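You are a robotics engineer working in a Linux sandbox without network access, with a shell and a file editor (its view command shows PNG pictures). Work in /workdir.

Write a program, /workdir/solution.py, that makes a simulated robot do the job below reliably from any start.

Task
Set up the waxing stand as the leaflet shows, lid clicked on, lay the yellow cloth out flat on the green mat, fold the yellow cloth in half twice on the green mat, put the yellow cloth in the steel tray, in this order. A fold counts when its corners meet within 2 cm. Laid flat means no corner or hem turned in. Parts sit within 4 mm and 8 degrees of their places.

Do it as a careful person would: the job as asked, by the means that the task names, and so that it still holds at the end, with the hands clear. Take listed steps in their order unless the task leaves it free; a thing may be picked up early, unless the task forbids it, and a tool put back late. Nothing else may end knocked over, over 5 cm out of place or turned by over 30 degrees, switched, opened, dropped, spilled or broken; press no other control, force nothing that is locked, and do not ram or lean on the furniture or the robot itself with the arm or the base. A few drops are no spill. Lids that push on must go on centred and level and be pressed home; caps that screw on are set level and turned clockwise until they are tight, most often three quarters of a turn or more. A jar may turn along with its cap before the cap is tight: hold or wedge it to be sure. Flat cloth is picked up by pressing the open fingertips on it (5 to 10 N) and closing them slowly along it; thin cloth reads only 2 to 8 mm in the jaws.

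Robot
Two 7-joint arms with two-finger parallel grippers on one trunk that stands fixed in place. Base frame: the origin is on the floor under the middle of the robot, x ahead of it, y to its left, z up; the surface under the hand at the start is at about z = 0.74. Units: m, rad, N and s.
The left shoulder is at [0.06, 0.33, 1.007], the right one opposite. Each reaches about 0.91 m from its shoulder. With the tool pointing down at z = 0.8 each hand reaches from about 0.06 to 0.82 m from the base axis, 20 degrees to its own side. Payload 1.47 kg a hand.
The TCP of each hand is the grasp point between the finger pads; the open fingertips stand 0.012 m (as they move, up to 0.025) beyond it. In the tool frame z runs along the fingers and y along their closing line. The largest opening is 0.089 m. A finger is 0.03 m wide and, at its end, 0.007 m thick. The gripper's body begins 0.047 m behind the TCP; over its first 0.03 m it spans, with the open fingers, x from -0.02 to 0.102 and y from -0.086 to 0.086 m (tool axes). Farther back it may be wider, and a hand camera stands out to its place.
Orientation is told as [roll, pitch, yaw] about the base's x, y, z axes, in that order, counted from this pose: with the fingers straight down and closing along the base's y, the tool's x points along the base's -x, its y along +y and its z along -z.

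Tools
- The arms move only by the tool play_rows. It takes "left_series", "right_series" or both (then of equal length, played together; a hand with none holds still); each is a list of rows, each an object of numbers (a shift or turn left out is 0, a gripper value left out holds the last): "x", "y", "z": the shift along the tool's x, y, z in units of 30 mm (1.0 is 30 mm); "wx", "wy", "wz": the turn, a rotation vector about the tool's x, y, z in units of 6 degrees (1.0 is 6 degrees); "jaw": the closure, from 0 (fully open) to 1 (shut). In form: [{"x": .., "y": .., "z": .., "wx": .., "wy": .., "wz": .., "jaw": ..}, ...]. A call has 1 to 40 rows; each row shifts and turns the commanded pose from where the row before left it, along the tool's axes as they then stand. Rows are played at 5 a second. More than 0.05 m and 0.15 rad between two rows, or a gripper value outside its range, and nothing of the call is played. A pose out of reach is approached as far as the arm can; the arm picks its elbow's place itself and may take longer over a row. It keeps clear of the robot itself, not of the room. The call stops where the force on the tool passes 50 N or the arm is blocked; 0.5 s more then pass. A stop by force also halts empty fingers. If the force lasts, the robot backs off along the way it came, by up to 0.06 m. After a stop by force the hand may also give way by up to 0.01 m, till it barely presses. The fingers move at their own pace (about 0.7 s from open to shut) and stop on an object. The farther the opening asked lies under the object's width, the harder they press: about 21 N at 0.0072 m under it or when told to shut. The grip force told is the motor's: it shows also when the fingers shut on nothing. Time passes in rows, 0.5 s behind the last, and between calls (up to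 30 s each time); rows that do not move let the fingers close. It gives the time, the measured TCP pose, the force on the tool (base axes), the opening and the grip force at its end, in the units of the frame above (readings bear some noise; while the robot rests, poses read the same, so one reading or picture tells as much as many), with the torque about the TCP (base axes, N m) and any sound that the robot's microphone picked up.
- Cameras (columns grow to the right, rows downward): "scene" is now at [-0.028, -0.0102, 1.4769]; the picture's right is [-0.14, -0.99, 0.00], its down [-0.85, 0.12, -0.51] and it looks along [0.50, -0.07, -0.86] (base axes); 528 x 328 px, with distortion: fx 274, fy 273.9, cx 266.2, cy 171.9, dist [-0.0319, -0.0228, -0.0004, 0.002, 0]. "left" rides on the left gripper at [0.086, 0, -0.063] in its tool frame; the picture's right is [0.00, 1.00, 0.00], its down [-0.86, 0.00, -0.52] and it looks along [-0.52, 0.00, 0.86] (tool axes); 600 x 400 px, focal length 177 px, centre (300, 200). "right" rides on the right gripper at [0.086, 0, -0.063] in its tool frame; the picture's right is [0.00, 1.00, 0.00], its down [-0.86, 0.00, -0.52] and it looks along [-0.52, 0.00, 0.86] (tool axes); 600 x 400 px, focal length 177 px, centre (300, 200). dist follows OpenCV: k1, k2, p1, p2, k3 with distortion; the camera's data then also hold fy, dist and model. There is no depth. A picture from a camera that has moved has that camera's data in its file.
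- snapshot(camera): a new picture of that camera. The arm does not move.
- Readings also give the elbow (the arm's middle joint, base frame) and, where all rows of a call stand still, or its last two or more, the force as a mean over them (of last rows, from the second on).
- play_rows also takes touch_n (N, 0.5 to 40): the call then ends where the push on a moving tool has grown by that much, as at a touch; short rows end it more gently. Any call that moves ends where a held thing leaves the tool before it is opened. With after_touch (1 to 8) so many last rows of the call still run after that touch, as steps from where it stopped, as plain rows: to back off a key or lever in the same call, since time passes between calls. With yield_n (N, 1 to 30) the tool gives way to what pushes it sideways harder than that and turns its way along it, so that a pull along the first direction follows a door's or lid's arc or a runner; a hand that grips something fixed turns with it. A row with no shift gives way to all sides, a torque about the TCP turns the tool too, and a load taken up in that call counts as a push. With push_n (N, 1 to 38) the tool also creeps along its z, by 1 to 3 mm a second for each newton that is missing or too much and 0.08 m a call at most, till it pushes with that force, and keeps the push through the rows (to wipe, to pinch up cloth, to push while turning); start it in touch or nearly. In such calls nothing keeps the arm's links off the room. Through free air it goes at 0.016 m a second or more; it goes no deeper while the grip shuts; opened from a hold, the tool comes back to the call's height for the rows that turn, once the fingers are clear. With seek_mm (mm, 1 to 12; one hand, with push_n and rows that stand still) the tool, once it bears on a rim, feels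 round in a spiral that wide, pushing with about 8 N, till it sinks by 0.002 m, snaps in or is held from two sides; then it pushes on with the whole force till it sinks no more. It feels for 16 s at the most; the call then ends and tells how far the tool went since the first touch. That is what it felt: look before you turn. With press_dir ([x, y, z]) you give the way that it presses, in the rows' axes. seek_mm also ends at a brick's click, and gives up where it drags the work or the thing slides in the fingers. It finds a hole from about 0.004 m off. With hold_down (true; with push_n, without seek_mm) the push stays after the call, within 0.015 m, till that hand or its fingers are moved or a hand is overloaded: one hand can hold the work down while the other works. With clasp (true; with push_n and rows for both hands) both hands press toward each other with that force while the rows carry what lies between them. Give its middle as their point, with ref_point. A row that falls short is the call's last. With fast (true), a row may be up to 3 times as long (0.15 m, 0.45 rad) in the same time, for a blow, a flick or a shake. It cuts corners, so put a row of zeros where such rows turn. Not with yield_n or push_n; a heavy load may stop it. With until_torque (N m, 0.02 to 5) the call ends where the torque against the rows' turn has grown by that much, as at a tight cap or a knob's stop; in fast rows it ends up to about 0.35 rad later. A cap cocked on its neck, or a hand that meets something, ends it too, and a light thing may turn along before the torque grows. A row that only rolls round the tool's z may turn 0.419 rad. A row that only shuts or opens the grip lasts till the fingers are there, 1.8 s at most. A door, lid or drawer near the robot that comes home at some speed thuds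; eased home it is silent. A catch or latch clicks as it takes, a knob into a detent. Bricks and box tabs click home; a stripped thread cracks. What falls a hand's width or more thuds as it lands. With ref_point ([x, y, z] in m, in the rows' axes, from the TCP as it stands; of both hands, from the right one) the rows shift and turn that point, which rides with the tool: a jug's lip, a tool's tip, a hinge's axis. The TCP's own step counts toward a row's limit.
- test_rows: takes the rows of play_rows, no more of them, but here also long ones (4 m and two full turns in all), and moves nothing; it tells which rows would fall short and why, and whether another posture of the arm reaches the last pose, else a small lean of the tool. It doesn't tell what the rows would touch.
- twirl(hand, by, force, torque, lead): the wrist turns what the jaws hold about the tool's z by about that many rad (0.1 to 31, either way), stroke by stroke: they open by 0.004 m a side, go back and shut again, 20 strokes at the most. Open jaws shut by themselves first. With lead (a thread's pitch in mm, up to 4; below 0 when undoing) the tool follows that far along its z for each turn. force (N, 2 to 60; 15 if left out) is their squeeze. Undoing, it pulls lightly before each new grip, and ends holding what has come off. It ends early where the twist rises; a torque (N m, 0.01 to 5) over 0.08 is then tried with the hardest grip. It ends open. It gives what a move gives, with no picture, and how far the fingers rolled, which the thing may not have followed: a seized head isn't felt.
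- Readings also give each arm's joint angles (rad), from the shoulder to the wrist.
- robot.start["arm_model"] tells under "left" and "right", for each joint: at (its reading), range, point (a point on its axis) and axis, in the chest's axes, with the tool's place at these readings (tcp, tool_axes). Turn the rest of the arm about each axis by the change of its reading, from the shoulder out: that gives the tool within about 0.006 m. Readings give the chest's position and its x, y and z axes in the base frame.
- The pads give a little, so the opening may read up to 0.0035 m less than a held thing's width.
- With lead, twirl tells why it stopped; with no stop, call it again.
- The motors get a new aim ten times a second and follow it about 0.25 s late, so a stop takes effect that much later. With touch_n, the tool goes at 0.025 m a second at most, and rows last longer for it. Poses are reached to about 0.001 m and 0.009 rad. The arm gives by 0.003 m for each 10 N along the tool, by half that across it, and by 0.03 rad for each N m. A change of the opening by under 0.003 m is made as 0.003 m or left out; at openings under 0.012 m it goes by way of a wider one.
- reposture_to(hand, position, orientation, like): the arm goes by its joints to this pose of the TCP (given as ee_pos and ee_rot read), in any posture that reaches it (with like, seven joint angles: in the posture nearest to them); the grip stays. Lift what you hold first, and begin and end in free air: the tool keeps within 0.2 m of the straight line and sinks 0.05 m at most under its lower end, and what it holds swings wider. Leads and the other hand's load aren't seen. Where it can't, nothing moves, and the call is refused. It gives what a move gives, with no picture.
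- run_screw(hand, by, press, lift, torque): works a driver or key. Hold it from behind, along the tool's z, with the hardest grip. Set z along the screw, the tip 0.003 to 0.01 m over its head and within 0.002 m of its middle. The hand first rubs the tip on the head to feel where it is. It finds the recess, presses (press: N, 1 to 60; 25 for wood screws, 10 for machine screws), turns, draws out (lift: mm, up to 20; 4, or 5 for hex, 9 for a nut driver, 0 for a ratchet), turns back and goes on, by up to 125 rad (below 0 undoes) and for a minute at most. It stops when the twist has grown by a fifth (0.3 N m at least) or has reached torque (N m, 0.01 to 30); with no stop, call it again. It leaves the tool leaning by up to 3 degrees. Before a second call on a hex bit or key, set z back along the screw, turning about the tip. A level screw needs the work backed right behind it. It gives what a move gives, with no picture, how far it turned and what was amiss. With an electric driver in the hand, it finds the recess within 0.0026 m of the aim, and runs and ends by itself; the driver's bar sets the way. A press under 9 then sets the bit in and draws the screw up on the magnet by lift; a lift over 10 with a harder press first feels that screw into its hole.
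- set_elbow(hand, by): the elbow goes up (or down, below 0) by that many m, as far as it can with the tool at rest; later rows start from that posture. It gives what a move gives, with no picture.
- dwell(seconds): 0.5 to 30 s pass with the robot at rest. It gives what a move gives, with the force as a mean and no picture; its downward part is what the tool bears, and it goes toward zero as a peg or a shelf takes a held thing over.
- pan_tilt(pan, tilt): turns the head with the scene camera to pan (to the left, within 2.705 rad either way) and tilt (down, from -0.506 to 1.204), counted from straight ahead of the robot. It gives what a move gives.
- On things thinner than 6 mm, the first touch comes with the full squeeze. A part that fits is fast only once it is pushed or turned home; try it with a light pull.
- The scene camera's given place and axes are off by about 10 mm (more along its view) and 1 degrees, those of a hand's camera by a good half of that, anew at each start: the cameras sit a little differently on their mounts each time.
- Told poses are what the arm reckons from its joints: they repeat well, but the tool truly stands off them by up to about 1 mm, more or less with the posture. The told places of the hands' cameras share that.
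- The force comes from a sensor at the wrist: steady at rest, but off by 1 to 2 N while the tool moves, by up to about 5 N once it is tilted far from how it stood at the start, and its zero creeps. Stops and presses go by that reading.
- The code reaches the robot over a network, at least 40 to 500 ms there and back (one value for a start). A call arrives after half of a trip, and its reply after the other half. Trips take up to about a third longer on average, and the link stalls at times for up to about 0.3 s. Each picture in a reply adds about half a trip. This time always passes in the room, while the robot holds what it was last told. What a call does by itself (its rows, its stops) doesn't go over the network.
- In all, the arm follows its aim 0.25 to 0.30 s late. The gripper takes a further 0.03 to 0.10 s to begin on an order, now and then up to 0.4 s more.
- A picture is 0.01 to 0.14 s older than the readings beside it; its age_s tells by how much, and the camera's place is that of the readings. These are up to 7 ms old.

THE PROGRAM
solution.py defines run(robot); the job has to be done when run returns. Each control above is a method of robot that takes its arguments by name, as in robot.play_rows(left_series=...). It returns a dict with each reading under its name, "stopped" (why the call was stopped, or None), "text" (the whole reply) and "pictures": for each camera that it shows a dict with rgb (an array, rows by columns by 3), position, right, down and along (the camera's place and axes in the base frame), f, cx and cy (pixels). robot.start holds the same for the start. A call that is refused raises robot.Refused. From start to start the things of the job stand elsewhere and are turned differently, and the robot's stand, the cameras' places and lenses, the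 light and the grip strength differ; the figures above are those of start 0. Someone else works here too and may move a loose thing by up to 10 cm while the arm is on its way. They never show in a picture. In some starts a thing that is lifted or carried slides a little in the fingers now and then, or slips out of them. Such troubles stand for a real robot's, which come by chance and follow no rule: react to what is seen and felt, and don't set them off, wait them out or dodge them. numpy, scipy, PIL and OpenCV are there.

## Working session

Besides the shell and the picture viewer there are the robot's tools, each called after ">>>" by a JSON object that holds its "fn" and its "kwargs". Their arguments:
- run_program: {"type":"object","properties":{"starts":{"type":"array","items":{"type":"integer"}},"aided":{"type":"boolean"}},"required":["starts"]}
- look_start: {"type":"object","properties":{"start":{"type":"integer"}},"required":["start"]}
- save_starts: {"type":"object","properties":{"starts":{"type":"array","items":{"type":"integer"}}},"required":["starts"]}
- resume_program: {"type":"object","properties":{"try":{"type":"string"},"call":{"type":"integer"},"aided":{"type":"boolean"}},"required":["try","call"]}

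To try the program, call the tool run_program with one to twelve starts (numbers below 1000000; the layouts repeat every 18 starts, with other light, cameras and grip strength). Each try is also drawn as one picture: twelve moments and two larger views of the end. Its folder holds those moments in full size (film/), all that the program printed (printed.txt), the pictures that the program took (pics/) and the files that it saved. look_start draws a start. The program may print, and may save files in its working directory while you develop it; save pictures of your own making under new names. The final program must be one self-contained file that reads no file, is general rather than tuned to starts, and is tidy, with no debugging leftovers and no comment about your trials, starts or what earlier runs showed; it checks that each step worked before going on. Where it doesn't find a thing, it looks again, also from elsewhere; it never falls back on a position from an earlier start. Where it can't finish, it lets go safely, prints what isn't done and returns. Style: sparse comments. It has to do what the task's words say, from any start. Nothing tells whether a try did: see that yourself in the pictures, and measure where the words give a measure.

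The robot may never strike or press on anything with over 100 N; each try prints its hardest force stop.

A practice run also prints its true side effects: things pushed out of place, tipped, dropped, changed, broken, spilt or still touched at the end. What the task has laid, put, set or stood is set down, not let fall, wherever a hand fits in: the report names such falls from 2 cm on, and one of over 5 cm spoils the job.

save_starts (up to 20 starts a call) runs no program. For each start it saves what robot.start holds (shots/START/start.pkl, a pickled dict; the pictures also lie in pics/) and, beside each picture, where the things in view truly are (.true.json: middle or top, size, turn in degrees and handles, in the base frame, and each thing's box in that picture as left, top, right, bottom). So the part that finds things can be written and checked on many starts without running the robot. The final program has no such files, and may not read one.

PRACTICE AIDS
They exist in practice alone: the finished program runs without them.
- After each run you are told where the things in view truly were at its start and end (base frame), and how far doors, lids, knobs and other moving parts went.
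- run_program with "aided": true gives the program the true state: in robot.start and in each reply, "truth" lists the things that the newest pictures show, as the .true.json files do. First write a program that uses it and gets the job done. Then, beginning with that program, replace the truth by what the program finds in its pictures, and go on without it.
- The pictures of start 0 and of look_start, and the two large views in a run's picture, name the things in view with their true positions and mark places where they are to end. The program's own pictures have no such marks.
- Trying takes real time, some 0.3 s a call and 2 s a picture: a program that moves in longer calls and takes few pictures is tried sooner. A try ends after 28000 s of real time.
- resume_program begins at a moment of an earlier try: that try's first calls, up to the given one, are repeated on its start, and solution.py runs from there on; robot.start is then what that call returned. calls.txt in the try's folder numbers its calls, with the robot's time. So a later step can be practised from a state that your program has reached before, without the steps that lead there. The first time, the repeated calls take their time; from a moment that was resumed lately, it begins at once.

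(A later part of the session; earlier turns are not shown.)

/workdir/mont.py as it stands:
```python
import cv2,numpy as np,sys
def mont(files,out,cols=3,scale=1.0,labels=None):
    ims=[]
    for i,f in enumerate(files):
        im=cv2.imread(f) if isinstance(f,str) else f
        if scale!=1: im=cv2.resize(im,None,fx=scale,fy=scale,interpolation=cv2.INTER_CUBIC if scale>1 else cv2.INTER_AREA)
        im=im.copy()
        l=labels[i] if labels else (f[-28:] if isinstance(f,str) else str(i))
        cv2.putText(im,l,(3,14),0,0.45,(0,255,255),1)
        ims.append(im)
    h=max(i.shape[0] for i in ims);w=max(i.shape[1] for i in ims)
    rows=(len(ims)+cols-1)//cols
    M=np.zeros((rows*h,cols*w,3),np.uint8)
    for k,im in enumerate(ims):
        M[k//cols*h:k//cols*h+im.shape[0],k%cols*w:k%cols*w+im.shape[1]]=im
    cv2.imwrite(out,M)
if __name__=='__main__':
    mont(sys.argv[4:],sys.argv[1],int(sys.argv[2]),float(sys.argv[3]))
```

```bash
cd /workdir && cat dev/stand.py dev/site.py
```

```text
PLATE_TOP = 0.748
RING, SLOTS = -0.085, (0.005, 0.095)


class Part:
    """A part of the stand. Each grip is the turn of the hand against the part, the width and a cost."""

    def __init__(self, name, shape, height, grips, finger_floor, seat, foot, entry):
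        self.name, self.shape, self.height, self.grips = name, shape, height, grips
        self.finger_floor, self.seat, self.foot, self.entry = finger_floor, seat, foot, entry
        self.seated = shape.lifted(foot - TABLE)

    def cloud(self, place, foot=TABLE):
        top = min(self.height, self.shape.points[:, 2].max() - TABLE + 0.003)
        return np.r_[prism(self.shape.outline, place, foot, foot + top),
                     prism(circle(0.009, 8), place, foot + top, foot + self.height)]


def all_round(width):
    return [(turn, width, 0) for turn in np.arange(24) * np.pi / 12]


REST = Shape(rectangle(0.016, 0.07), 0.788, 'blue', 0.2, solid_from=0.743)
REST.points[:, 2] = np.interp(np.abs(REST.points[:, 1]), [0.0215, 0.022, 0.027], [0.78, 0.789, 0.794])
REST_GRIPS = [(np.pi / 2, 0.016, 0), (-np.pi / 2, 0.016, 0), (0, 0.07, 1.5), (np.pi, 0.07, 1.5)]
POT = Part('pot', Shape(circle(0.0237), 0.798, 'red', 0.25, rim=True), 0.058, all_round(0.05), 0.026,
           RING, PLATE_TOP, 0.03)
LID = Part('lid', Shape(circle(0.028), 0.756, 'red', 0.3, solid_from=0.742), 0.016, all_round(0.056), 0.0025,
           RING, 0.798, 0.02)
DAUBER = Part('dauber', Shape(circle(0.0205), 0.78, 'orange', 0.15), 0.074, all_round(0.018), 0.045, RING, 0.774, 0.05)
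RESTS = [Part(name, REST, 0.054, REST_GRIPS, 0.017, slot, PLATE_TOP, 0.024)
         for name, slot in zip(('first rest', 'second rest'), SLOTS)]
BILLET = Part('billet', Shape(rectangle(0.14, 0.04), 0.764, 'bright', 0.4, cell=0.003), 0.024,
              [(0, 0.04, 0), (np.pi, 0.04, 0)], 0.003, np.mean(SLOTS), 0.788, 0.024)
BILLET.seated = Shape(BILLET.shape.outline, 0.812, 'warm', 0.04, cell=0.003)
PARTS = [POT, LID, DAUBER, *RESTS, BILLET]


class Stand:
    """Sets up the waxing stand with the left hand."""
    hand = 'left'

    def __init__(self, site):
        self.site, self.body = site, site.body
        self.plate = None
        self.loose = {}
        self.pot_offset = np.zeros(3)
        self.left = list(PARTS)

    def overview(self, attempt=0):
        site = self.site
        spots = ([(0.12, 0.22, 1.6, 0), (0.12, 0.42, 3.1, 0.35), (-0.03, 0.38, 0.6, 0)],
                 [(0.1, 0.05, 1.0, 0), (0.18, 0.3, 3.1, 0.45), (0.05, 0.5, 4.6, 0)])[attempt % 2]
        return [site.look_from(self.hand, at(site.mat[:2] + (x, y), TABLE + 0.31), yaw, np.array([lean, 0]), jaw=1)
                for x, y, yaw, lean in spots]

    def area(self):
        return self.site.mat[:2] + [-0.2, -0.15], self.site.mat[:2] + [0.36, 0.7]

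    def find_parts(self, views):
        self.loose.clear()
        for shape in dict.fromkeys(part.shape for part in reversed(self.left)):
            parts = [part for part in self.left if part.shape is shape]
            for part, place in zip(parts, shape.search(views, *self.area(), len(parts), self.taken_up)):
                self.note(part, shape.fit(views, place, (3, 2))[0])

    def taken_up(self, xy):
        """Where no further part can be standing."""
        taken = self.site.behind_leaflet(xy)
        for place, half in [(self.plate, (0.125, 0.05))] + [
                (self.loose[p.name], p.shape.outline.max(0) + 0.005) for p in self.left if p.name in self.loose]:
            taken |= np.all(np.abs(turned(xy - place[:2], -place[2])) < half, -1)
        return taken

    def note(self, part, place):
        self.loose[part.name] = place
        self.site.obstacles[part.name] = part.cloud(place)

    def find_plate(self, views):
        site = self.site
        for place in PLATE.search(views, *self.area()):
            views = [site.look_from(self.hand, at(placed([[along, 0.0]], place)[0], TABLE + 0.21), place[2] + np.pi / 2)
                     for along in (-0.06, 0.06)]
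            place, share = PLATE.fit(views, place)
            if share > 0.5:
                self.plate = min((place + [0, 0, turn] for turn in (0, np.pi)), key=lambda p: -self.slot_marks(views, p))
                site.obstacles['plate'] = np.r_[
                    prism(circle(0.032), self.seat(RING), PLATE_TOP, 0.77),
                    np.concatenate([prism(rectangle(0.028, 0.084), self.seat(s), PLATE_TOP, 0.762) for s in SLOTS])]
                return True
        return False

    @staticmethod
    def slot_marks(views, place):
        """How much straight edge there is where the outer slot would be with the plate lying this way round."""
        across = np.arange(-0.018, 0.0181, 0.001) + SLOTS[1]
        grid = np.stack(np.meshgrid(across, np.linspace(-0.03, 0.03, 25), [0.758]), -1)[:, :, 0]
        total = 0
        for view in views:
            px = view.project(placed(grid, place))
            if view.shows(px).all():
                total += np.abs(np.median(np.diff(sample(view.tone('bright'), px), axis=1), axis=0)).sum()
        return total

    def seat(self, along):
        return np.r_[placed([[along, 0.0]], self.plate)[0], self.plate[2]]

    def target(self, part):
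        return self.seat(part.seat) + {LID: 1, DAUBER: 0.5}.get(part, 0) * self.pot_offset

    def survey(self, mat_views):
        site = self.site
        for attempt in range(3):
            views = self.overview(attempt)
            site.calibrate(self.hand, mat_views + views)
            if site.leaflet is None:
                site.note_leaflet(views + mat_views[-1:])
            if self.plate is not None or self.find_plate(views):
                self.find_parts(views)
                if len(self.loose) == len(self.left):
                    return
        if self.plate is None:
            raise Trouble('the base plate is not to be seen')

    def inspect(self, shape, place, within):
        """Finds an outline from straight above, near the given place."""
        long = shape.radius > 0.05
        yaw = place[2] + np.pi / 2 if long else None
        if long and np.cos(yaw - azimuth(self.hand, place)) > 0:
            yaw += np.pi
        for _ in range(3):
            view = self.site.look_from(self.hand, at(place, shape.z + (0.2 if long else 0.16)), yaw, jaw=0)
            found = shape.near([view], place, within)
            if found is None or np.linalg.norm(found[:2] - place[:2]) < 0.008:
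                break
            place = found
        return found

    def locate(self, part):
        for attempt in range(4):
            place = self.inspect(part.shape, self.loose[part.name], 0.02) if part.name in self.loose else None
            if place is not None:
                self.note(part, place)
                return place
            self.find_parts(self.overview(attempt))
        raise Trouble(f'the {part.name} is not to be found')

    def holds(self, part, place, foot, turns, width, lean):
        """Poses of the hand that hold the part at this place."""
        depth, drop = min(0.012, part.height / 2), 0.015 * abs(np.sin(lean))
        for turn in turns:
            yaw = own_yaw(self.hand, place, place[2] + turn)
            pose = Pose(at(place, foot + part.finger_floor + depth * np.cos(lean) + drop), yaw, lean * heading(yaw))
            yield pose.shifted((depth - fingertip(width)) * pose.R[:, 2])

    def cost(self, pose, width, cloud, lift):
        cost = max(strain(self.hand, pose), strain(self.hand, pose.shifted(lift * UP)))
        if np.isfinite(cost):
            room = min(self.site.room(pose.shifted(z * UP), width, cloud) for z in (0, lift / 2))
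            cost += 300 * max(0, 0.012 - room) + 50 * (room < 0.001)
        return cost + 0.15 * abs(pose.yaw - self.body.aim[self.hand].yaw)

    def plan(self, part, place, foot):
        """The best pair of poses for taking the part and for setting it in."""
        cloud, seat = self.site.cloud(but=[part.name]), self.target(part)
        around = self.site.cloud(but=[part.name, 'plate'] + [p.name for p in PARTS if p.seat == part.seat])
        best = (np.inf,)
        for lean in sorted(np.arange(-0.9, 0.91, 0.075), key=abs):
            if 5 * abs(lean) > best[0]:
                break
            for width in {grip[1] for grip in part.grips}:
                turns, _, extra = zip(*(grip for grip in part.grips if grip[1] == width))
                gap = min(OPENING, width + 0.022)
                take = min((self.cost(p, gap, cloud, part.height), i, p)
                           for i, p in enumerate(self.holds(part, place, foot, turns, width, lean)))
                if take[0] < best[0]:
                    put = min((self.cost(p, width + 0.012, around, 0.04), i, p)
                              for i, p in enumerate(self.holds(part, seat, part.foot, turns, width, lean)))
                    best = min(best, (take[0] + put[0] + extra[0], width, gap, take[2], put[2]), key=lambda b: b[0])
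        if not np.isfinite(best[0]):
            raise Trouble(f'the {part.name} is out of reach')
        return best[1:]

    def take(self, part, shape, place, foot):
        """Grips the part if it is still at its place; gives its width and the poses here and at its seat."""
        body, site, hand = self.body, self.site, self.hand
        width, gap, take, put = self.plan(part, place, foot)
        above = take.shifted((part.height - part.finger_floor + 0.012) * UP)
        if not site.travel(hand, above, floor=0.85, jaw=jaw_for(gap), but=[part.name]):
            return None
        now = shape.near([site.look(hand)], place, 0.006)
        log('check', part.name, now is not None and (now - place).round(4), 'lean', take.lean.round(2), 'w', width)
        if now is None or np.linalg.norm(now[:2] - place[:2]) > 0.0045:
            return None
        if self.lower(take, 6, step=0.01) < 0.002:
            body.grip([hand], np.linspace(jaw_for(gap), jaw_for(width - 0.01), 5))
            body.grip([hand], [1])
            if self.holding(width):
                return width, take, put
            body.grip([hand], [jaw_for(gap)] * 3)
        body.go(hand, above)
        return None

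    def lower(self, goal, force, step=0.004):
        """Goes down until the hand bears on something, twice to be sure; gives its height over the goal."""
        height = np.inf
        for _ in range(4):
            arrived = self.body.go(self.hand, goal, step=step, rest=1, touch_n=force)
            before, height = height, self.body.pose(self.hand).p[2] - goal.p[2]
            if arrived or before - height < 0.002:
                break
        return height

    def holding(self, width):
        return abs(self.body.width(self.hand) - width + 0.001) < 0.004 and 'left the tool' not in str(self.body.state['stopped'])

    def carry(self, part, width, foot, put):
        site, here = self.site, self.body.aim[self.hand]
        cloud = site.cloud(but=['leaflet'])
        path = np.linspace(here.p[:2], put.p[:2], 20)
        near = np.linalg.norm(cloud[:, None, :2] - path, axis=-1).min(1) < part.shape.radius + 0.03
        floor = cloud[near, 2].max(initial=TABLE) + 0.018 + here.p[2] - foot
        self.body.go(self.hand, here.shifted(0.02 * UP), step=0.01)
        arrived = self.holding(width) and site.travel(self.hand, put.shifted((part.entry + 0.008) * UP), floor, step=0.03)
        return arrived and self.holding(width)

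    def set_in(self, part, put):
        """Lowers the held part into its seat; tells whether it went in."""
        body, hand = self.body, self.hand
        height = self.lower(put.shifted(-0.005 * UP), 4) - 0.005
        log('touch', part.name, round(height, 4))
        if height > (0.011 if part is BILLET else 0.007):
            body.grip([hand], [1] * 3, push_n=8, seek_mm=6, press_dir=[float(v) for v in -put.R[2]])
            height = body.pose(hand).p[2] - put.p[2]
            log('seek', part.name, (body.pose(hand).p - put.p).round(4), body.force(hand))
        return height < (0.016 if part in (POT, DAUBER) else 0.012)

    def press(self, snaps, most):
        """Presses down a millimetre at a time until the lid is heard to snap."""
        start = self.body.aim[self.hand]
        for depth in np.arange(0.001, 0.013, 0.001):
            if self.body.snaps > snaps or self.body.force(self.hand)[2] > most:
                break
            self.body.go(self.hand, start.shifted(-depth * UP), rest=1)

    def press_lid_home(self, place, snaps):
        pose = min((Pose(at(place, LID.seated.z + fingertip(0.036)), own_yaw(self.hand, place, yaw), lean)
                    for yaw in np.arange(12) * np.pi / 6 for lean in [(0, 0)]),
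                   key=lambda p: self.cost(p, 0.036, self.site.cloud(but=['pot', 'lid']), 0.03))
        self.site.travel(self.hand, pose.shifted(0.025 * UP), jaw=jaw_for(0.036), but=['pot', 'lid'])
        self.lower(pose.shifted(-0.003 * UP), 4)
        self.press(snaps, 30)
        self.body.go(self.hand, pose.shifted(0.03 * UP), step=0.015)

    def let_go(self, part, width):
        body, hand = self.body, self.hand
        if body.force(hand)[2] > 3:
            body.go(hand, body.pose(hand))
        body.grip([hand], [jaw_for(width + 0.012)] * 3)
        body.go(hand, body.aim[hand].shifted((part.height - part.finger_floor + 0.02) * UP), step=0.015)

    def put_back(self, part, width, take):
        body, hand = self.body, self.hand
        body.go(hand, body.aim[hand].shifted(0.02 * UP), step=0.01)
        self.site.travel(hand, take.shifted(0.02 * UP), floor=body.aim[hand].p[2] + 0.02, step=0.03)
        self.lower(take.shifted(-0.004 * UP), 4)
        self.let_go(part, width)

    def fit(self, part):
        body, site, hand = self.body, self.site, self.hand
        seat, snaps, misplaced = self.seat(part.seat), body.snaps, None
        for _ in range(7):
            shape, place, foot = misplaced or (part.shape, self.locate(part), TABLE)
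            grip = self.take(part, shape, place, foot)
            if grip is None:
                continue
            width, take, put = grip
            truth(self, part, 'taken')
            misplaced = None
            site.obstacles.pop(part.name, None)
            carried = self.carry(part, width, foot, put)
            truth(self, part, 'carried' if carried else 'LOST')
            if not (carried and self.set_in(part, put)):
                if self.holding(width):
                    self.put_back(part, width, take)
                continue
            if part is LID:
                self.press(snaps, 18)
            self.let_go(part, width)
            site.obstacles[part.name] = part.cloud(seat, part.foot)
            place = self.inspect(part.seated, seat, 0.008 if part is not BILLET else 0.02)
            log('seen', part.name, place is not None and (place - seat).round(4))
            truth(self, part, 'set')
            if place is None:
                self.loose.pop(part.name, None)
            elif part in (DAUBER, BILLET) and np.linalg.norm(place[:2] - self.target(part)[:2]) > 0.0024:
                misplaced = part.seated, place, part.foot
            else:
                for _ in range(2):
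                    if part is LID and body.snaps == snaps:
                        self.press_lid_home(place, snaps)
                if part is LID and body.snaps == snaps:
                    raise Trouble('the lid did not click on')
                if part in (POT, LID):
                    self.pot_offset = np.r_[place[:2] - seat[:2], 0]
                return
        raise Trouble(f'the {part.name} could not be set in')

    def set_up(self):
        while self.left:
            self.fit(self.left[0])
            self.loose.pop(self.left.pop(0).name, None)


MAT = Shape(rectangle(MAT_SIDE, MAT_SIDE), MAT_TOP, 'green', 0.15, cell=0.007, yaws=(-0.8, 0.8))
PLATE = Shape(rectangle(0.25, 0.1), 0.748, 'bright', 0.3, cell=0.004)
LEAFLET = Shape(rectangle(0.03, 0.42), 0.745, 'bright', 0.4, cell=0.005, sides=(1, 2, 3), yaws=(-0.7, 0.7))
TRAY = Shape(rectangle(0.218, 0.218), 0.765, 'pale', 0.11, cell=0.003, yaws=(-np.pi / 4, np.pi / 4))
TRAY.cues = [('pale', (-0.5, 1, -0.5))]
CAMERA = np.array([0.086, 0, -0.063])
PARK = {h: Pose([0.34, 0.42 * s, 1.06], 2.6 * s) for h, s in SIDE.items()}
PARK_JOINTS = [-0.3, -0.3, 0.0, 2.3, 0.0, 1.1, -0.85]


def prism(outline, place, low, high):
    points = along_outline(outline, 0.008)[0]
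    heights = np.linspace(low, high, int((high - low) / 0.012) + 2)
    return placed(np.concatenate([level(points, z) for z in heights]), place)


def strain(hand, pose):
    """What a pose costs the arm; infinite out of reach."""
    span = stretch(hand, pose)
    if not 0.135 < span < ARM_SPAN or wrist_room(hand, pose.p, pose.yaw) < 0.12:
        return np.inf
    return 40 * max(0, 0.19 - span) + 20 * max(0, span - 0.6) + 2.5 * np.linalg.norm(pose.lean)


def own_yaw(hand, p, yaw):
    """The same yaw, counted as the hand's last joint can take it."""
    middle = azimuth(hand, p) + SIDE[hand] * np.pi
    return middle + wrap(yaw - middle)


def drawn_in(hand, pose):
    while stretch(hand, pose) > ARM_SPAN:
        pose = pose.shifted(at(-0.005 * heading(azimuth(hand, pose.p)), 0))
    return pose


class Site:
    """What is known of the table, and moves that keep clear of it."""

    def __init__(self, body):
        self.body = body
        self.mounts = {}
        self.obstacles = {}
        self.mat = self.leaflet = None

    def cloud(self, but=()):
        return np.concatenate([[[0, 0, 0]]] + [c for name, c in self.obstacles.items() if name not in but])

    def room(self, pose, width, cloud):
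        corners = np.concatenate([box_corners(box) for box in hand_boxes(width)[[1, 2, 4, 5, 6, 7, 8]]])
        near = cloud[np.linalg.norm(cloud - pose.p + 0.1 * pose.R[:, 2], axis=1) < 0.25]
        above = np.min(corners @ pose.R[2]) + pose.p[2] - TABLE
        return min(above, clearance(pose, width, near)) if len(near) else above

    def other_hand(self, hand):
        other = HANDS[hand == 'left']
        pose = self.body.aim[other]
        wrist = pose.p - 0.27 * pose.R[:, 2]
        arm = np.linspace(wrist, self.body.state[other + '_elbow'], 8)[:, None] + 0.06 * np.r_[np.eye(3), -np.eye(3)]
        return np.r_[hand_points(pose, self.body.width(other)), arm.reshape(-1, 3)]

    def route(self, hand, goal, floor, width, but=()):
        """The lowest clear way up, across and down."""
        here, cloud = self.body.aim[hand], np.r_[self.cloud(but), self.other_hand(hand)]
        options = []
        for rise in np.arange(0, 0.2, 0.03):
            a, b = (drawn_in(hand, p.raised(max(p.p[2], floor + rise))) for p in (here, goal))
            for share in (0.5, 0.0, 1.0):
                middle = a.toward(b, share)
                middle = drawn_in(hand, Pose((a.p + b.p) / 2, middle.yaw, middle.lean))
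                poses = [p.toward(q, t) for p, q in ((a, middle), (middle, b)) for t in np.linspace(0, 1, 7)]
                room = min(self.room(p, width, cloud) for p in poses)
                sound = all(stretch(hand, p) > 0.135 and wrist_room(hand, p.p, p.yaw) > 0 for p in poses)
                options.append((min(room, 0.02) - (not sound), -len(options), [a, middle, b, goal]))
                if options[-1][0] >= 0.02:
                    return options[-1][2]
        return max(options)[2]

    def tuck(self, hand):
        elbow = np.array(self.body.state[hand + '_elbow'])[:2] - SHOULDER[hand][:2]
        if abs(elbow @ heading(azimuth(hand, self.body.aim[hand].p) + np.pi / 2)) > 0.07:
            self.body.call('set_elbow', hand=hand, by=0.2)

    def unwind(self, hand):
        """Takes an empty arm whose wrist has flipped over back to its usual posture."""
        body, pose = self.body, PARK[hand]
        if body.state[hand + '_joint angles'][5] < 0:
            log('STAGE unwind', hand, np.round(body.state[hand + '_joint angles'], 2))
            body.go(hand, drawn_in(hand, body.aim[hand].raised(pose.p[2])))
            body.call('reposture_to', hand=hand, position=pose.p.tolist(), like=PARK_JOINTS,
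                      orientation=[0.0, 0.0, pose.yaw])
            body.aim[hand] = body.pose(hand)

    def travel(self, hand, goal, floor=0.86, jaw=None, but=(), **options):
        body = self.body
        width = body.width(hand) if jaw is None else max(body.width(hand), OPENING * (1 - jaw))
        self.tuck(hand)
        arrived = body.go(hand, *self.route(hand, goal, floor, width, but), jaw=jaw, rest=2, **options)
        self.tuck(hand)
        return arrived

    def park(self, *hands):
        for hand in hands:
            self.travel(hand, PARK[hand], floor=0.95)

    def look(self, camera):
        view = View(self.body.call('snapshot', camera=camera)['pictures'][camera], self.mounts.get(camera, np.zeros(6)))
        if camera in HANDS:
            pose = self.body.pose(camera)
            for box in [*hand_boxes(self.body.width(camera))[:6], np.array([(-0.03, -0.056, -0.056), (0.032, 0.056, -0.045)])]:
                view.hide(box_corners(box) @ pose.R.T + pose.p)
        return view

    def viewpoint(self, hand, point, yaw=None, lean=None, behind=0.0):
        """A pose that brings the hand's camera to the point or as near to it as may be."""
        cloud, way = np.r_[self.cloud(), self.other_hand(hand)], heading(azimuth(hand, point))
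        wish = self.body.aim[hand].yaw if yaw is None else own_yaw(hand, point, yaw)
        options = []
        for turn in np.arange(-3, 3.1, 0.25):
            for tilt in [0 * way, 0.2 * way, 0.4 * way] if lean is None else [lean]:
                for back in (0, 0.02, 0.05, 0.1, 0.15, 0.2, 0.3, -0.05, -0.1):
                    pose = Pose(point, wish + turn, tilt)
                    pose = pose.shifted(at(-back * way, 0) - pose.R @ (CAMERA - [behind, 0, 0]))
                    cost = strain(hand, pose) + 25 * abs(back) + abs(turn) * (0.3 if yaw is None else 4)
                    options.append((cost, len(options), pose))
        for cost, _, pose in sorted(options):
            if np.isfinite(cost) and self.room(pose, OPENING, cloud) > 0.02:
                return pose
        raise Mishap('found no place to look from')

    def look_from(self, hand, point, yaw=None, lean=None, jaw=None, behind=0.0):
        self.unwind(hand)
        self.travel(hand, self.viewpoint(hand, point, yaw, lean, behind), jaw=jaw)
        return self.look(hand)

    def find_mat(self):
        self.body.follow({h: [self.body.aim[h].raised(max(1.03, self.body.aim[h].p[2]))] for h in HANDS}, jaw=1)
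        self.park(*HANDS)
        for head in (None, (0, 1.0), (0.4, 0.9), (-0.4, 0.9), (0, 0.7)):
            if head:
                self.body.call('pan_tilt', pan=head[0], tilt=head[1])
            view = self.look('scene')
            for place in MAT.search([view], (0.25, -0.5), (0.85, 0.5)):
                self.mat, share = MAT.fit([view], place)
                if share > 0.4:
                    return
        raise Trouble('the green mat is not to be seen')

    def calibrate(self, camera, views):
        """Finds how a camera really sits, from the mat's edges in its pictures."""
        x = np.r_[np.zeros(6), self.mat]
        doubt = np.r_[[0.02] * 3, [0.01] * 3, [0.02, 0.02, 0.05] if camera in HANDS else [1e-5] * 3]

        def misfit(y, seen):
            for view in views:
                view.set_mount(y[:6])
            return np.r_[MAT.misfit(views, seen, y[6:]), (y - np.r_[np.zeros(6), self.mat]) / doubt]

        for reach in (25, 8, 3, 2):
            seen = [MAT.sightings(view, x[6:], reach, all_sides=True) for view in views]
            x = least_squares(misfit, x, loss='cauchy', f_scale=reach / 6, x_scale=doubt, args=(seen,)).x
            off = misfit(x, seen)[:-9]
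        if np.sum(np.abs(off) < 1) < 100 * len(views):
            return False
        self.mounts[camera], self.mat = x[:6], x[6:]
        return True

    def study_mat(self, hand):
        side, views = SIDE[hand], []
        for attempt in range(2):
            for ahead, aside, height, yaw, lean in ((0.05, 0.2, 0.28, 3.1, 0), (0.05, -0.05, 0.2, 3.1, 0),
                                                    (-0.1, -0.1, 0.25, 1.6, 0), (0.0, -0.05, 0.25, 1.6, 0.4),
                                                    (-0.1, 0.1, 0.3, 0.3, 0)):
                point = at(self.mat[:2] + [ahead, side * aside], TABLE + height + 0.03 * attempt)
                views.append(self.look_from(hand, point, side * yaw, np.array([0, -side * lean]), jaw=1))
            if self.calibrate(hand, views):
                return views
        raise Trouble(f'the {hand} camera does not show the mat clearly')

    def note_leaflet(self, views):
        for place in LEAFLET.search(views, self.mat[:2] + [0.1, -0.3], self.mat[:2] + [0.45, 0.7]):
            across, up = np.meshgrid(np.linspace(-0.22, 0.22, 23), np.linspace(0, 1, 18))
            sheet = np.stack([0.193 * up - 0.018, across, TABLE + 0.268 * up], -1).reshape(-1, 3)
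            self.leaflet, self.obstacles['leaflet'] = place, placed(sheet, place)

    def behind_leaflet(self, xy):
        if self.leaflet is None:
            return np.zeros(xy.shape[:-1], bool)
        ahead, aside = np.moveaxis(turned(xy - self.leaflet[:2], -self.leaflet[2]), -1, 0)
        return (ahead > -0.02) & (np.abs(aside) < 0.21 + 0.2 * ahead)
```

```bash
cd /workdir && cat dev/vision.py dev/log.py dev/run_all.py dev/run_cloth.py dev/run_exp.py st.sh ed.py
```

```text
TABLE = 0.74
MAT_TOP = 0.743
MAT_SIDE = 0.39


def turned(points, yaw):
    points = np.asarray(points, float)
    R = rotvec([0, 0, yaw])
    return points @ R.T if points.shape[-1] == 3 else points @ R[:2, :2].T


def placed(points, place):
    """Points of a model that stands at place: x, y and yaw."""
    points = turned(points, place[2])
    points[..., :2] += place[:2]
    return points


def level(xy, z):
    xy = np.asarray(xy, float)
    return np.concatenate([xy, np.full(xy.shape[:-1] + (1,), z)], -1)


def rectangle(length, width):
    return np.array([[1, -1], [1, 1], [-1, 1], [-1, -1]]) * [length / 2, width / 2]


def circle(radius, n=24):
    return radius * heading(np.arange(n) * 2 * np.pi / n).T


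def along_outline(corners, spacing, margin=0.0):
    """Points on the sides of a polygon, and the way of the side at each."""
    points, ways = [], []
    for a, b in zip(corners, np.roll(corners, -1, 0)):
        length = np.linalg.norm(b - a)
        n = max(1, int((length - 2 * margin) / spacing))
        for s in margin + (np.arange(n) + 0.5) / n * (length - 2 * margin):
            points.append(a + s * unit(b - a))
            ways.append(unit(b - a))
    return np.array(points), np.array(ways)


def sample(image, px):
    return ndimage.map_coordinates(image, [px[..., 1], px[..., 0]], order=1, mode='nearest')


class View:
    """A picture with its camera; mount is the camera's turn and shift from where it is told to be."""

    def __init__(self, picture, mount=np.zeros(6)):
        self.rgb = np.asarray(picture['rgb'], np.float32)
        self.told = np.array(picture['position']), np.array([picture[k] for k in ('right', 'down', 'along')])
        self.focal = np.array([picture['f'], picture.get('fy', picture['f'])])
        self.centre = np.array([picture['cx'], picture['cy']]) - 0.5
        self.dist = np.array(picture.get('dist', np.zeros(5)), float)
        self.clear = np.ones(self.rgb.shape[:2], np.uint8)
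        self.set_mount(mount)

    def set_mount(self, mount):
        position, axes = self.told
        self.position, self.axes = position + mount[3:] @ axes, rotvec(mount[:3]) @ axes

    def distort(self, u):
        k1, k2, p1, p2, k3 = self.dist
        x, y = u[..., 0], u[..., 1]
        r = np.minimum(x * x + y * y, 2.0)
        scale = 1 + r * (k1 + r * (k2 + r * k3))
        return np.stack([x * scale + 2 * p1 * x * y + p2 * (r + 2 * x * x),
                         y * scale + 2 * p2 * x * y + p1 * (r + 2 * y * y)], -1)

    def project(self, points):
        c = (np.asarray(points) - self.position) @ self.axes.T
        return self.distort(c[..., :2] / np.maximum(c[..., 2:], 1e-3)) * self.focal + self.centre

    def rays(self, px):
        seen = (np.asarray(px, float) - self.centre) / self.focal
        u = seen.copy()
        for _ in range(8 if self.dist.any() else 0):
            u += seen - self.distort(u)
        return level(u, 1.0) @ self.axes

    def on_level(self, px, z):
        rays = self.rays(px)
        return self.position[:2] + rays[..., :2] * (z - self.position[2]) / np.minimum(rays[..., 2:], -1e-3)

    def shows(self, px):
        rows, columns = self.clear.shape
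        i = np.rint(np.clip(px, -1, 1e4)).astype(int)
        inside = (i[..., 0] > 0) & (i[..., 0] < columns - 1) & (i[..., 1] > 0) & (i[..., 1] < rows - 1)
        return inside & (self.clear[np.clip(i[..., 1], 0, rows - 1), np.clip(i[..., 0], 0, columns - 1)] > 0)

    def hide(self, points, margin=3):
        points = points[(points - self.position) @ self.axes[2] > 0.01]
        if len(points):
            hull = cv2.convexHull(np.rint(self.project(points)).astype(np.int32))
            cv2.fillConvexPoly(self.clear, hull, 0)
            cv2.polylines(self.clear, [hull], True, 0, 2 * margin)

    def edges(self, image, points, ways, reach, least=2.5):
        """Where the image falls most steeply across each piece of an outline that runs anticlockwise from above."""
        px = self.project(points)
        way = self.project(points + 0.001 * ways) - px
        normal = way[:, ::-1] * [-1, 1] / np.linalg.norm(way, axis=1, keepdims=True)
        offsets = np.arange(-reach - 1, reach + 1.1, 0.5)
        lines = px[:, None] + offsets[:, None] * normal[:, None]
        fall = -ndimage.gaussian_filter1d(sample(image, lines), 1.6, axis=1, order=1, mode='nearest') * 2
        best = np.clip(fall.argmax(1), 1, len(offsets) - 2)
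        a, b, c = (fall[np.arange(len(px)), best + k] for k in (-1, 0, 1))
        shift = offsets[best] + 0.25 * np.clip((a - c) / np.minimum(a - 2 * b + c, -1e-9), -2, 2)
        found = px + shift[:, None] * normal
        good = (b > least) & (np.abs(shift) < reach) & self.shows(found + 3 * normal) & self.shows(found - 3 * normal)
        return good, found, normal

    def tone(self, name, linear=False):
        """How much each pixel has of a colour. On the log scale shade matters little; the linear keeps edges true."""
        r, g, b = np.moveaxis(self.rgb if linear else np.log(self.rgb + 12), -1, 0)
        return {'bright': lambda: r,
                'dark': lambda: -g,
                'pale': lambda: b,
                'green': lambda: g - r,
                'warm': lambda: r - b,
                'blue': lambda: b - r,
                'red': lambda: r - g - np.abs(g - b),
                'yellow': lambda: np.minimum(r, g) - b,
                'orange': lambda: np.minimum(r - b, 2.5 * (g - b))}[name]()


class Plan:
    """A grid over a part of the table, on which pictures are laid out as seen from straight above."""

    def __init__(self, low, high, cell):
        self.cell = cell
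        self.xy = np.stack(np.meshgrid(*(np.arange(a, b, cell) for a, b in zip(low, high)), indexing='ij'), -1)

    def of(self, view, image, z):
        px = view.project(level(self.xy, z)).astype(np.float32)
        laid = cv2.remap(image, px[..., 0], px[..., 1], cv2.INTER_LINEAR)
        return np.where(view.shows(px), laid, np.nan)


class Shape:
    """The outline of a thing's top, and the colour in which it stands out."""

    def __init__(self, outline, z, tone, least, solid_from=None, cell=0.002, sides=range(4), yaws=None, rim=False):
        self.outline, self.z, self.tone, self.least, self.cell, self.sides = outline, z, tone, least, cell, sides
        self.edge = 'dark' if rim else tone
        self.cues = [(tone, (1, 0, -1))] + [('dark', (0.5, -1, 0.5))] * rim
        self.radius = np.linalg.norm(outline, axis=1).max()
        self.round = len(outline) > 4
        self.yaws = [0.0] if self.round else np.arange(*(yaws or (0, np.pi)), 2 * cell / self.radius)
        self.levels = [z] if solid_from is None else [solid_from, (solid_from + z) / 2, z]
        self.points, self.ways = along_outline(level(outline, z), min(0.005, self.radius / 20), 0 if self.round else 0.002)
        self.outward = self.ways[:, 1::-1] * [1, -1]
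        self.side = np.rint(np.arctan2(self.outward[:, 1], self.outward[:, 0]) / (np.pi / 2)).astype(int) % 4

    def lifted(self, rise):
        shape = copy.copy(self)
        shape.z, shape.points, shape.levels = self.z + rise, self.points + rise * UP, [z + rise for z in self.levels]
        return shape

    def near(self, views, place, within):
        """The outline's place if it is found close to the given one."""
        starts = self.search(views, place[:2] - within - self.cell, place[:2] + within + self.cell)
        for start, least in [(start, 0.55) for start in starts] + [(place, 0.8)]:
            found, share = self.fit(views, start)
            if share > least:
                return found
        return None

    def laid_out(self, views, plan, tone):
        laid = np.array([np.min([plan.of(v, v.tone(tone), z) for z in self.levels], 0) for v in views])
        seen = np.isfinite(laid).sum(0)
        nearest = ndimage.distance_transform_edt(seen == 0, return_distances=False, return_indices=True)
        image = np.nansum(laid, 0) / np.maximum(seen, 1)
        return cv2.GaussianBlur((image[tuple(nearest)] if seen.any() else image).astype(np.float32), (0, 0), 0.7)

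    def search(self, views, low, high, count=1, barred=None):
        """The best places of the outline, judged mainly by the contrast at its weakest side."""
        cell, half = self.cell, int(self.radius / self.cell) + 4
        plan = Plan(np.subtract(low, half * cell), np.add(high, half * cell), cell)
        cues = [(self.laid_out(views, plan, tone), weights) for tone, weights in self.cues]
        best, turn = np.full(plan.xy.shape[:2], -9.0), np.zeros(plan.xy.shape[:2])
        for yaw in self.yaws:
            scores = np.zeros((len(self.sides),) + best.shape)
            for score, side in zip(scores, self.sides):
                for image, weights in cues:
                    kernel = np.zeros((2 * half + 1,) * 2, np.float32)
                    for offset, weight in zip((-1.8, 0, 1.8), weights):
                        points = (self.points[:, :2] + offset * cell * self.outward)[self.side == side]
                        cells = np.rint(turned(points, yaw) / cell).astype(int) + half
                        np.add.at(kernel, tuple(cells.T), weight / len(points))
                    score += cv2.filter2D(image, -1, kernel)
            score = 0.8 * scores.min(0) + 0.2 * scores.mean(0)
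            turn[score > best] = yaw
            best = np.maximum(best, score)
        best[np.any((plan.xy < low) | (plan.xy > high), -1)] = -9
        if barred:
            best[barred(plan.xy)] = -9
        found = []
        while len(found) < count and best.max() > self.least:
            i = np.unravel_index(best.argmax(), best.shape)
            found.append(np.r_[plan.xy[i], turn[i]])
            self.last = best[i]
            best[np.linalg.norm(plan.xy - plan.xy[i], axis=-1) < 0.035] = -9
        return found

    def sightings(self, view, place, reach, all_sides=False):
        """Edge points for the sides that face away from the camera: only they are true outlines."""
        points = placed(self.points, place)
        good, found, normal = view.edges(view.tone(self.edge, linear=True), points, turned(self.ways, place[2]), reach)
        away = np.sum(turned(self.outward, place[2]) * (view.position - points)[:, :2], 1) < 0.004
        away = (away | all_sides) & view.shows(view.project(points))
        good &= away
        return self.points[good], found[good], normal[good], away.sum()

    @staticmethod
    def misfit(views, sightings, place):
        return np.concatenate([np.sum((v.project(placed(points, place)) - found) * normal, 1)
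                               for v, (points, found, normal, _) in zip(views, sightings)])

    def fit(self, views, place, reaches=(7, 3, 2)):
        """Refines a place on the edges in the pictures; gives it and the share of the outline that bears it out."""
        for reach in reaches:
            seen, start = [self.sightings(v, place, reach) for v in views], np.array(place, float)
            result = least_squares(lambda p: np.r_[self.misfit(views, seen, p), (p - start) * [50, 50, 2]], start,
                                   loss='cauchy', f_scale=reach / 4, x_scale=[0.002, 0.002, 0.03])
            place = result.x
        shown = max(sum(s[3] for s in seen), 0.25 * len(self.points))
        return place, np.sum(np.abs(result.fun[:-3]) < 1.5) / shown


LOG = open('log.txt', 'w')
np.set_printoptions(precision=4, suppress=True, linewidth=200)
BODY = []
def log(*a):
    print('%6.1f' % (BODY[0].state['clock'] if BODY else 0), '#%d' % COUNT[0], *[str(x).replace('np.float64', '').replace('array', '').replace('\n ', '') if not isinstance(x, str) else x for x in a], file=LOG, flush=True)
COUNT = [0]
ELB = {}
def elbow_off(b, h):
    return float(SIDE[h] * (np.array(b.state[h + '_elbow'])[:2] - SHOULDER[h][:2]) @ heading(azimuth(h, b.state[h + '_ee_pos']) + np.pi / 2))
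_init, _call = Body.__init__, Body.call
def init(s, robot):
    _init(s, robot); BODY.append(s)
def call(s, name, **k):
    COUNT[0] += 1
    o = _call(s, name, **k)
    for h in HANDS:
        e = elbow_off(s, h)
        if abs(e) > 0.09 and abs(e - ELB.get(h, 0)) > 0.03: log('   elbow', h, round(e, 2), name)
        if abs(e - ELB.get(h, 0)) > 0.03: ELB[h] = e
    extra = [l for l in o['text'].split('\n') if l and not any(l.startswith(w) for w in ('clock', 'left_', 'right_', 'chest', 'head', 'left joints', 'right joints', 'pictures', 'taken'))]
    extra = [e for e in extra if 'changed by as much' not in e and 'stops so far' not in e and not (name == 'set_elbow' and 'out of reach' in e)]
    if extra: log('   >>', name, [e[:200] for e in extra])
    return o
Body.__init__, Body.call = init, call
def true(name):
    return [t for t in BODY[0].state.get('truth', []) if name in t['name']]
def truth(stand, part, tag):
    b = BODY[0]
    if 'truth' not in b.state: return
    if tag != 'set': b.call('snapshot', camera='left')
    key = {'pot': 'wax pot', 'billet': 'sample billet'}.get(part.name, part.name.split()[-1])
    T = true(key)
    if T:
        p = b.pose('left').p
        t = min(T, key=lambda t: np.linalg.norm(t['centre'] - p))
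        s = stand.seat(part.seat)
        log('   TRUE', tag, part.name, 'rel tcp', ((t['centre'] - p) * 1000).round(1), 'rel seat', ((t['centre'][:2] - s[:2]) * 1000).round(1), 'z', t['foot_top_z'], 'tilt', t['tilt'], 'yaw', round(np.degrees(wrap(np.radians(t['yaw']) - s[2], np.pi))))
import pickle
def own():
    c = true('yellow cloth')
    return np.array(c[0]['own_corners']) if c else None
def cloth_truth(tag=''):
    c = true('yellow cloth')
    if c:
        o = own()
        log('   TRUE', tag, c[0]['own_corners'], 'open', c[0]['lies_open'], 'top', c[0]['top_z'], 'd01 12 23 30 02 13', [round(1000 * np.linalg.norm(o[i] - o[j])) for i, j in ((0, 1), (1, 2), (2, 3), (3, 0), (0, 2), (1, 3))])
SHOWN = [0]
def show(seen, *points):
    im = np.repeat(seen.mask[..., None].astype(np.uint8) * 120, 3, 2)
    def px(p): return tuple(int(v) for v in np.rint((np.asarray(p)[:2] - seen.plan.xy[0, 0]) / seen.plan.cell)[::-1])
    for p in points: cv2.circle(im, px(p), 4, (0, 255, 0), 1)
    if own() is not None:
        for p in own(): cv2.circle(im, px(p), 3, (0, 0, 255), -1)
    SHOWN[0] += 1
    cv2.imwrite('sil_%02d.png' % SHOWN[0], im[::-1, ::-1])
def checkpoint(site, tag):
    pickle.dump({k: v for k, v in vars(site).items() if k != 'body'}, open('site.pkl', 'wb'))
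    log('CHECKPOINT', tag)
def resume(robot, run):
    b = Body(robot); site = Site(b)
    vars(site).update(pickle.load(open(f'/workdir/runs/{run}/site.pkl', 'rb')))
    return b, site, Cloth(site)
def refresh(cam='scene'):
    BODY[0].call('snapshot', camera=cam)
def guarded(f):
    def run(robot):
        try: f(robot)
        except Exception:
            import traceback; log('CRASH', traceback.format_exc()[-700:])
    return run
def variant():
    n = int(open('/workdir/dev/variant').read()); open('/workdir/dev/variant', 'w').write(str(n + 1)); log('VARIANT', n); return n
def stage(tag):
    c = true('yellow cloth')
    if c:
        o = own(); D = lambda i, j, n=3: round(1000 * np.linalg.norm((o[i] - o[j])[:n]))
        P = [(0, 1), (1, 2), (2, 3), (3, 0), (0, 2), (1, 3)]
        log('STAGE', tag, 'open', c[0]['lies_open'], [D(*p) for p in P], 'xy', [D(*p, 2) for p in P] if c[0]['lies_open'] < 0.6 else '', 'z', ((o[:, 2] - 0.744) * 1000).round().astype(int).tolist(), 'top', round(1000 * (c[0]['top_z'] - 0.744)))
def verbose(*hands):
    inner = Body.call
    def call(s, name, **k):
        o = inner(s, name, **k)
        if name != 'snapshot':
            for h in hands:
                p = s.pose(h); log('    ', name[:4], 'push' if 'push_n' in k else '', h[0], p.p, round(p.yaw, 2), p.lean.round(2), 'q', np.round(s.state[h + '_joint angles'], 2), 'F', s.force(h), 'st', round(stretch(h, p), 3))
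        return o
    Body.call = call
START = [0]
def calibrated(robot):
    import glob, json, os
    START[0] = int(os.getcwd().split('start')[1])
    for d in sorted(glob.glob('/workdir/runs/09[05-9]_start*') + glob.glob('/workdir/runs/1[0-9][0-9]_start*')):
        f = d + '/pics/000_left.json'
        if os.path.exists(f) and os.path.exists(d + '/site.pkl') and np.allclose(json.load(open(f))['position'], robot.start['pictures']['left']['position'], atol=2e-4):
            b, site, c = resume(robot, d.split('/')[-1]); checkpoint(site, 'cached ' + d[-12:])
            b.follow({h: [b.aim[h].raised(max(1.03, b.aim[h].p[2]))] for h in HANDS}, jaw=1); site.park(*HANDS)
            return b, site, c
    b = Body(robot); site = Site(b)
    site.find_mat()
    views = site.study_mat('left'); site.note_leaflet(views); site.park('left')
    site.study_mat('right'); site.park('right'); checkpoint(site, 'calibrated')
    return b, site, Cloth(site)
LIMIT = [1e9]
@guarded
def run(robot):
    import os
    START[0]=int(os.getcwd().split('start')[1]); LIMIT[0]=850
    b=Body(robot);site=Site(b)
    site.find_mat()
    st=Stand(site);st.survey(site.study_mat('left'))
    st.set_up(); site.park('left')
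    site.study_mat('right'); site.park('right'); checkpoint(site,'assembled'); log('STAGE assembled',round(b.state['clock']),'kind',START[0]%3)
    Cloth(site).finish(); log('STAGE DONE',round(b.state['clock']))
@guarded
def run(robot):
    LIMIT[0]=560
    b,site,c=calibrated(robot)
    LIMIT[0]+=b.state['clock']
    c.finish(); log('STAGE DONE')
@guarded
def run(robot):
    b,site,c=calibrated(robot)
    k=[0,1,2,3,5,8,9,10,11,13,15,17].index(START[0]); seen=None; end=c.end; H=CLOTH/2
    def do(tag,step,*a):
        ok=c.attempt(step,*a); s=c.survey(); stage(tag); return ok,s
    for count in range(2):
        ok,seen=do('rough',c.open_up,count>0)
        if seen.share>0.6: break
    else: return
    for i in range(2):
        ok,seen=do('UNROLL',c.tug,seen,end,H+(0.075 if end>0 else 0.012))
        if b.state['clock']>360: return
        kind=(k+2*i)%4
        ok,seen=do('spread%d'%kind,c.spread,seen,kind)
        if ok:
            ok,seen=do('tug',c.tug,seen,end,H+0.005)
            if seen.share<0.995 and b.state['clock']<330:
                ok,seen=do('back',c.tug,seen,-end,H+(0.03 if end>0 else 0.065))
                ok,seen=do('tug',c.tug,seen,end,H+0.005)
        if b.state['clock']>350: return
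        ok,seen=do('rough',c.turn_round,seen)
        if not ok: return
for d in $(ls -d runs/$1_start* | sort -t t -k4 -n); do [ -n "$2" ] && ! echo " $2 " | grep -q " ${d##*start} " && continue; python3 - $d "${3:-zzzz}" <<'PY'
import re,sys
out=[];reach=0
for l in open(sys.argv[1]+'/log.txt'):
    w=l.split()
    if len(w)<3 or re.search(sys.argv[2],l): continue
    if 'out of reach' in l: reach+=1; continue
    t=None
    if w[2]=='STAGE':
        k=w[3]
        m=re.search(r'open ([\d.]+) (\[.*?\]).*top (-?\d+)',l)
        if k in('drawn','opened','rocked','down'): continue
        if m:
            o,D,top=m.group(1),eval(m.group(2)),m.group(3)
            if k=='iron': t='i%s/%s'%(o[1:] if o[0]=='0' else o,top)
            elif k=='fold1': t='\n  %s F1 %s %s'%(w[1],o,sorted(D)[:2])
            elif k in('fold2','tray'): t='%s %s max%d'%(k.upper(),o,max(D))
            else: t=('\n  %s '%w[1] if k=='rough' else '')+'%s %s/%s'%(k,o,top)
        else: t=' '.join(w[3:]).replace('. ',' ').replace('.]',']')
    elif w[2]=='flat?': t=re.sub(r'\s+',' ',' '.join(w[2:]).replace('. ',' ').replace('.]',']'))
    elif w[2]=='CRASH': t='CRASH'
    elif 'Error' in l or 'Trouble:' in l: t=l.strip()[-90:]
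    elif 'force' in l and '>>' in l: t='FORCE'
    if t:
        if reach: out.append('<reach x%d>'%reach); reach=0
        out.append(t)
print('==',sys.argv[1][5:],' '.join(out))
PY
done
class Ed:
    def __init__(s,f): s.f=f; s.s=open(f).read()
    def rep(s,a,b,n=1):
        assert s.s.count(a)==n,(a,s.s.count(a)); s.s=s.s.replace(a,b)
    def between(s,a,b,new):
        i=s.s.index(a); j=s.s.index(b,i) if b else len(s.s); s.s=s.s[:i]+new+s.s[j:]
    def save(s): open(s.f,'w').write(s.s)
```

```bash
cd /workdir && ./st.sh 113; cat sr.py; ls runs | tail -30
```

```text
== 113_start0 
  #67 rough 0.82/15 UNROLL 0.85/13 spread0 0.87/25 tug 0.92/18 FORCE FORCE back 0.93/23 tug 0.91/21 
  #158 rough 0.9/26 UNROLL 0.98/15 spread2 0.86/26 tug 0.92/18
== 113_start1 
  #93 rough 0.84/18 UNROLL 0.86/17 spread1 0.8/11 tug 0.98/12 
  #157 rough 0.87/25 UNROLL 1.0/5
== 113_start10 slipped open_up the hands are in the way of each other 
  #82 rough 0.35/48 
  #172 rough 0.8/16 UNROLL 0.83/16
== 113_start11 
  #72 rough 0.82/14 UNROLL 0.83/12 spread0 0.87/13 tug 1.0/10 
  #139 rough 0.9/26 UNROLL 1.0/8 spread2 0.83/15 tug 0.94/26
== 113_start13 
  #67 rough 0.81/12 UNROLL 0.82/10 spread1 0.72/18 tug 0.87/31 back 0.9/30 tug 0.96/13 
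  #160 rough 0.9/25 UNROLL 1.0/5 unwind right [ 0.26 0.48 -0.44 1.96 -2.88 -0.79 1.24] spread3 0.76/19 tug 0.98/13
== 113_start15 
  #93 rough 0.84/13 UNROLL 0.86/17 spread2 0.71/15 tug 0.79/23 <reach x1> back 0.8/15 tug 0.82/25 
  #184 rough 0.83/25 UNROLL 0.97/19
== 113_start17 
  #71 rough 0.81/18 UNROLL 0.84/13 spread3 0.63/28 tug 0.9/18 <reach x5> slipped tug the hand does not get to the cloth back 0.9/18 tug 0.95/16 <reach x3> slipped turn_round the hand does not get to the cloth 
  #154 rough 0.95/16
== 113_start2 
  #69 rough 0.85/6 UNROLL 0.87/5 spread2 0.91/17 tug 0.98/13 back 0.99/8 tug 0.99/12 
  #154 rough 0.9/26 UNROLL 1.0/10 spread0 0.85/16 tug 0.98/12
== 113_start3 
  #93 rough 0.82/22 UNROLL 0.83/22 spread3 0.81/16 tug 0.95/17 back 0.96/14 FORCE tug 0.99/11
== 113_start5 
  #90 rough 0.78/30 UNROLL 0.86/14 spread0 0.84/14 tug 0.97/10 
  #158 rough 0.9/24 UNROLL 1.0/12
== 113_start8 
  #68 rough 0.86/9 UNROLL 0.87/9 spread1 0.78/21 tug 0.98/14 back 1.0/3 tug 1.0/7 
  #154 rough 0.9/25 UNROLL 1.0/5 spread3 0.83/16 tug 0.97/13
== 113_start9 
  #83 rough 0.81/25 UNROLL 0.87/22 spread2 0.79/14 tug 0.87/33 back 0.9/32 tug 0.94/24
import sys,glob,cv2,pickle,numpy as np
from mont import mont
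from sv import *
# sr.py cols scale run ... ; every survey pair of a (resumed) run, laid flat
def lay(d,fs):
    S=pickle.load(open(d+'/site.pkl','rb')); plan=Plan(S['mat'][:2]-0.22,S['mat'][:2]+0.22,0.001); tot=0;W=0
    for f in fs:
        cam=f.split('_')[-1][:-4]; v=View(pic(f),S['mounts'].get(cam,np.zeros(6)))
        laid=np.stack([plan.of(v,np.ascontiguousarray(v.rgb[...,i]),0.745) for i in (2,1,0)],-1)
        w=(np.isfinite(laid[...,0])/np.linalg.norm(level(plan.xy,0.745)-v.position,axis=-1)**40)[...,None]
        tot=tot+w*np.nan_to_num(laid);W=W+w
    im=(tot/np.maximum(W,1e-9))[::-1,::-1]
    return np.ascontiguousarray(np.clip(im*220/np.percentile(im,97),0,255).astype(np.uint8))
ims=[];names=[]
for a in sys.argv[3:]:
    r,_,sel=a.partition(':'); d=glob.glob('runs/'+(r.replace('_','_start') if '_' in r else r+'_*'))[0]
    fs=sorted(f for f in glob.glob(d+'/pics/*.png') if not f.split('/')[-1].startswith('000'))
    n=lambda f:int(f.split('/')[-1].split('_')[0])
    pairs=[(f,g) for f,g in zip(fs,fs[1:]) if f.endswith('left.png') and g.endswith('right.png') and n(g)==n(f)+1 and abs(pic(f)['position'][2]-1.02)<0.03 and abs(pic(g)['position'][2]-1.02)<0.03]
    for k in ([int(k) for k in sel.split(',')] if sel else range(len(pairs))):
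        if -len(pairs)<=k<len(pairs): ims.append(lay(d,pairs[k])); names.append(f'{r}:{k}')
mont(ims,'v/a.png',int(sys.argv[1]),float(sys.argv[2]),names)
111_start17
111_start2
111_start3
111_start5
111_start8
111_start9
112_start108
112_start109
112_start110
112_start111
112_start112
112_start116
112_start117
112_start118
112_start119
112_start121
112_start123
112_start125
113_start0
113_start1
113_start10
113_start11
113_start13
113_start15
113_start17
113_start2
113_start3
113_start5
113_start8
113_start9
```

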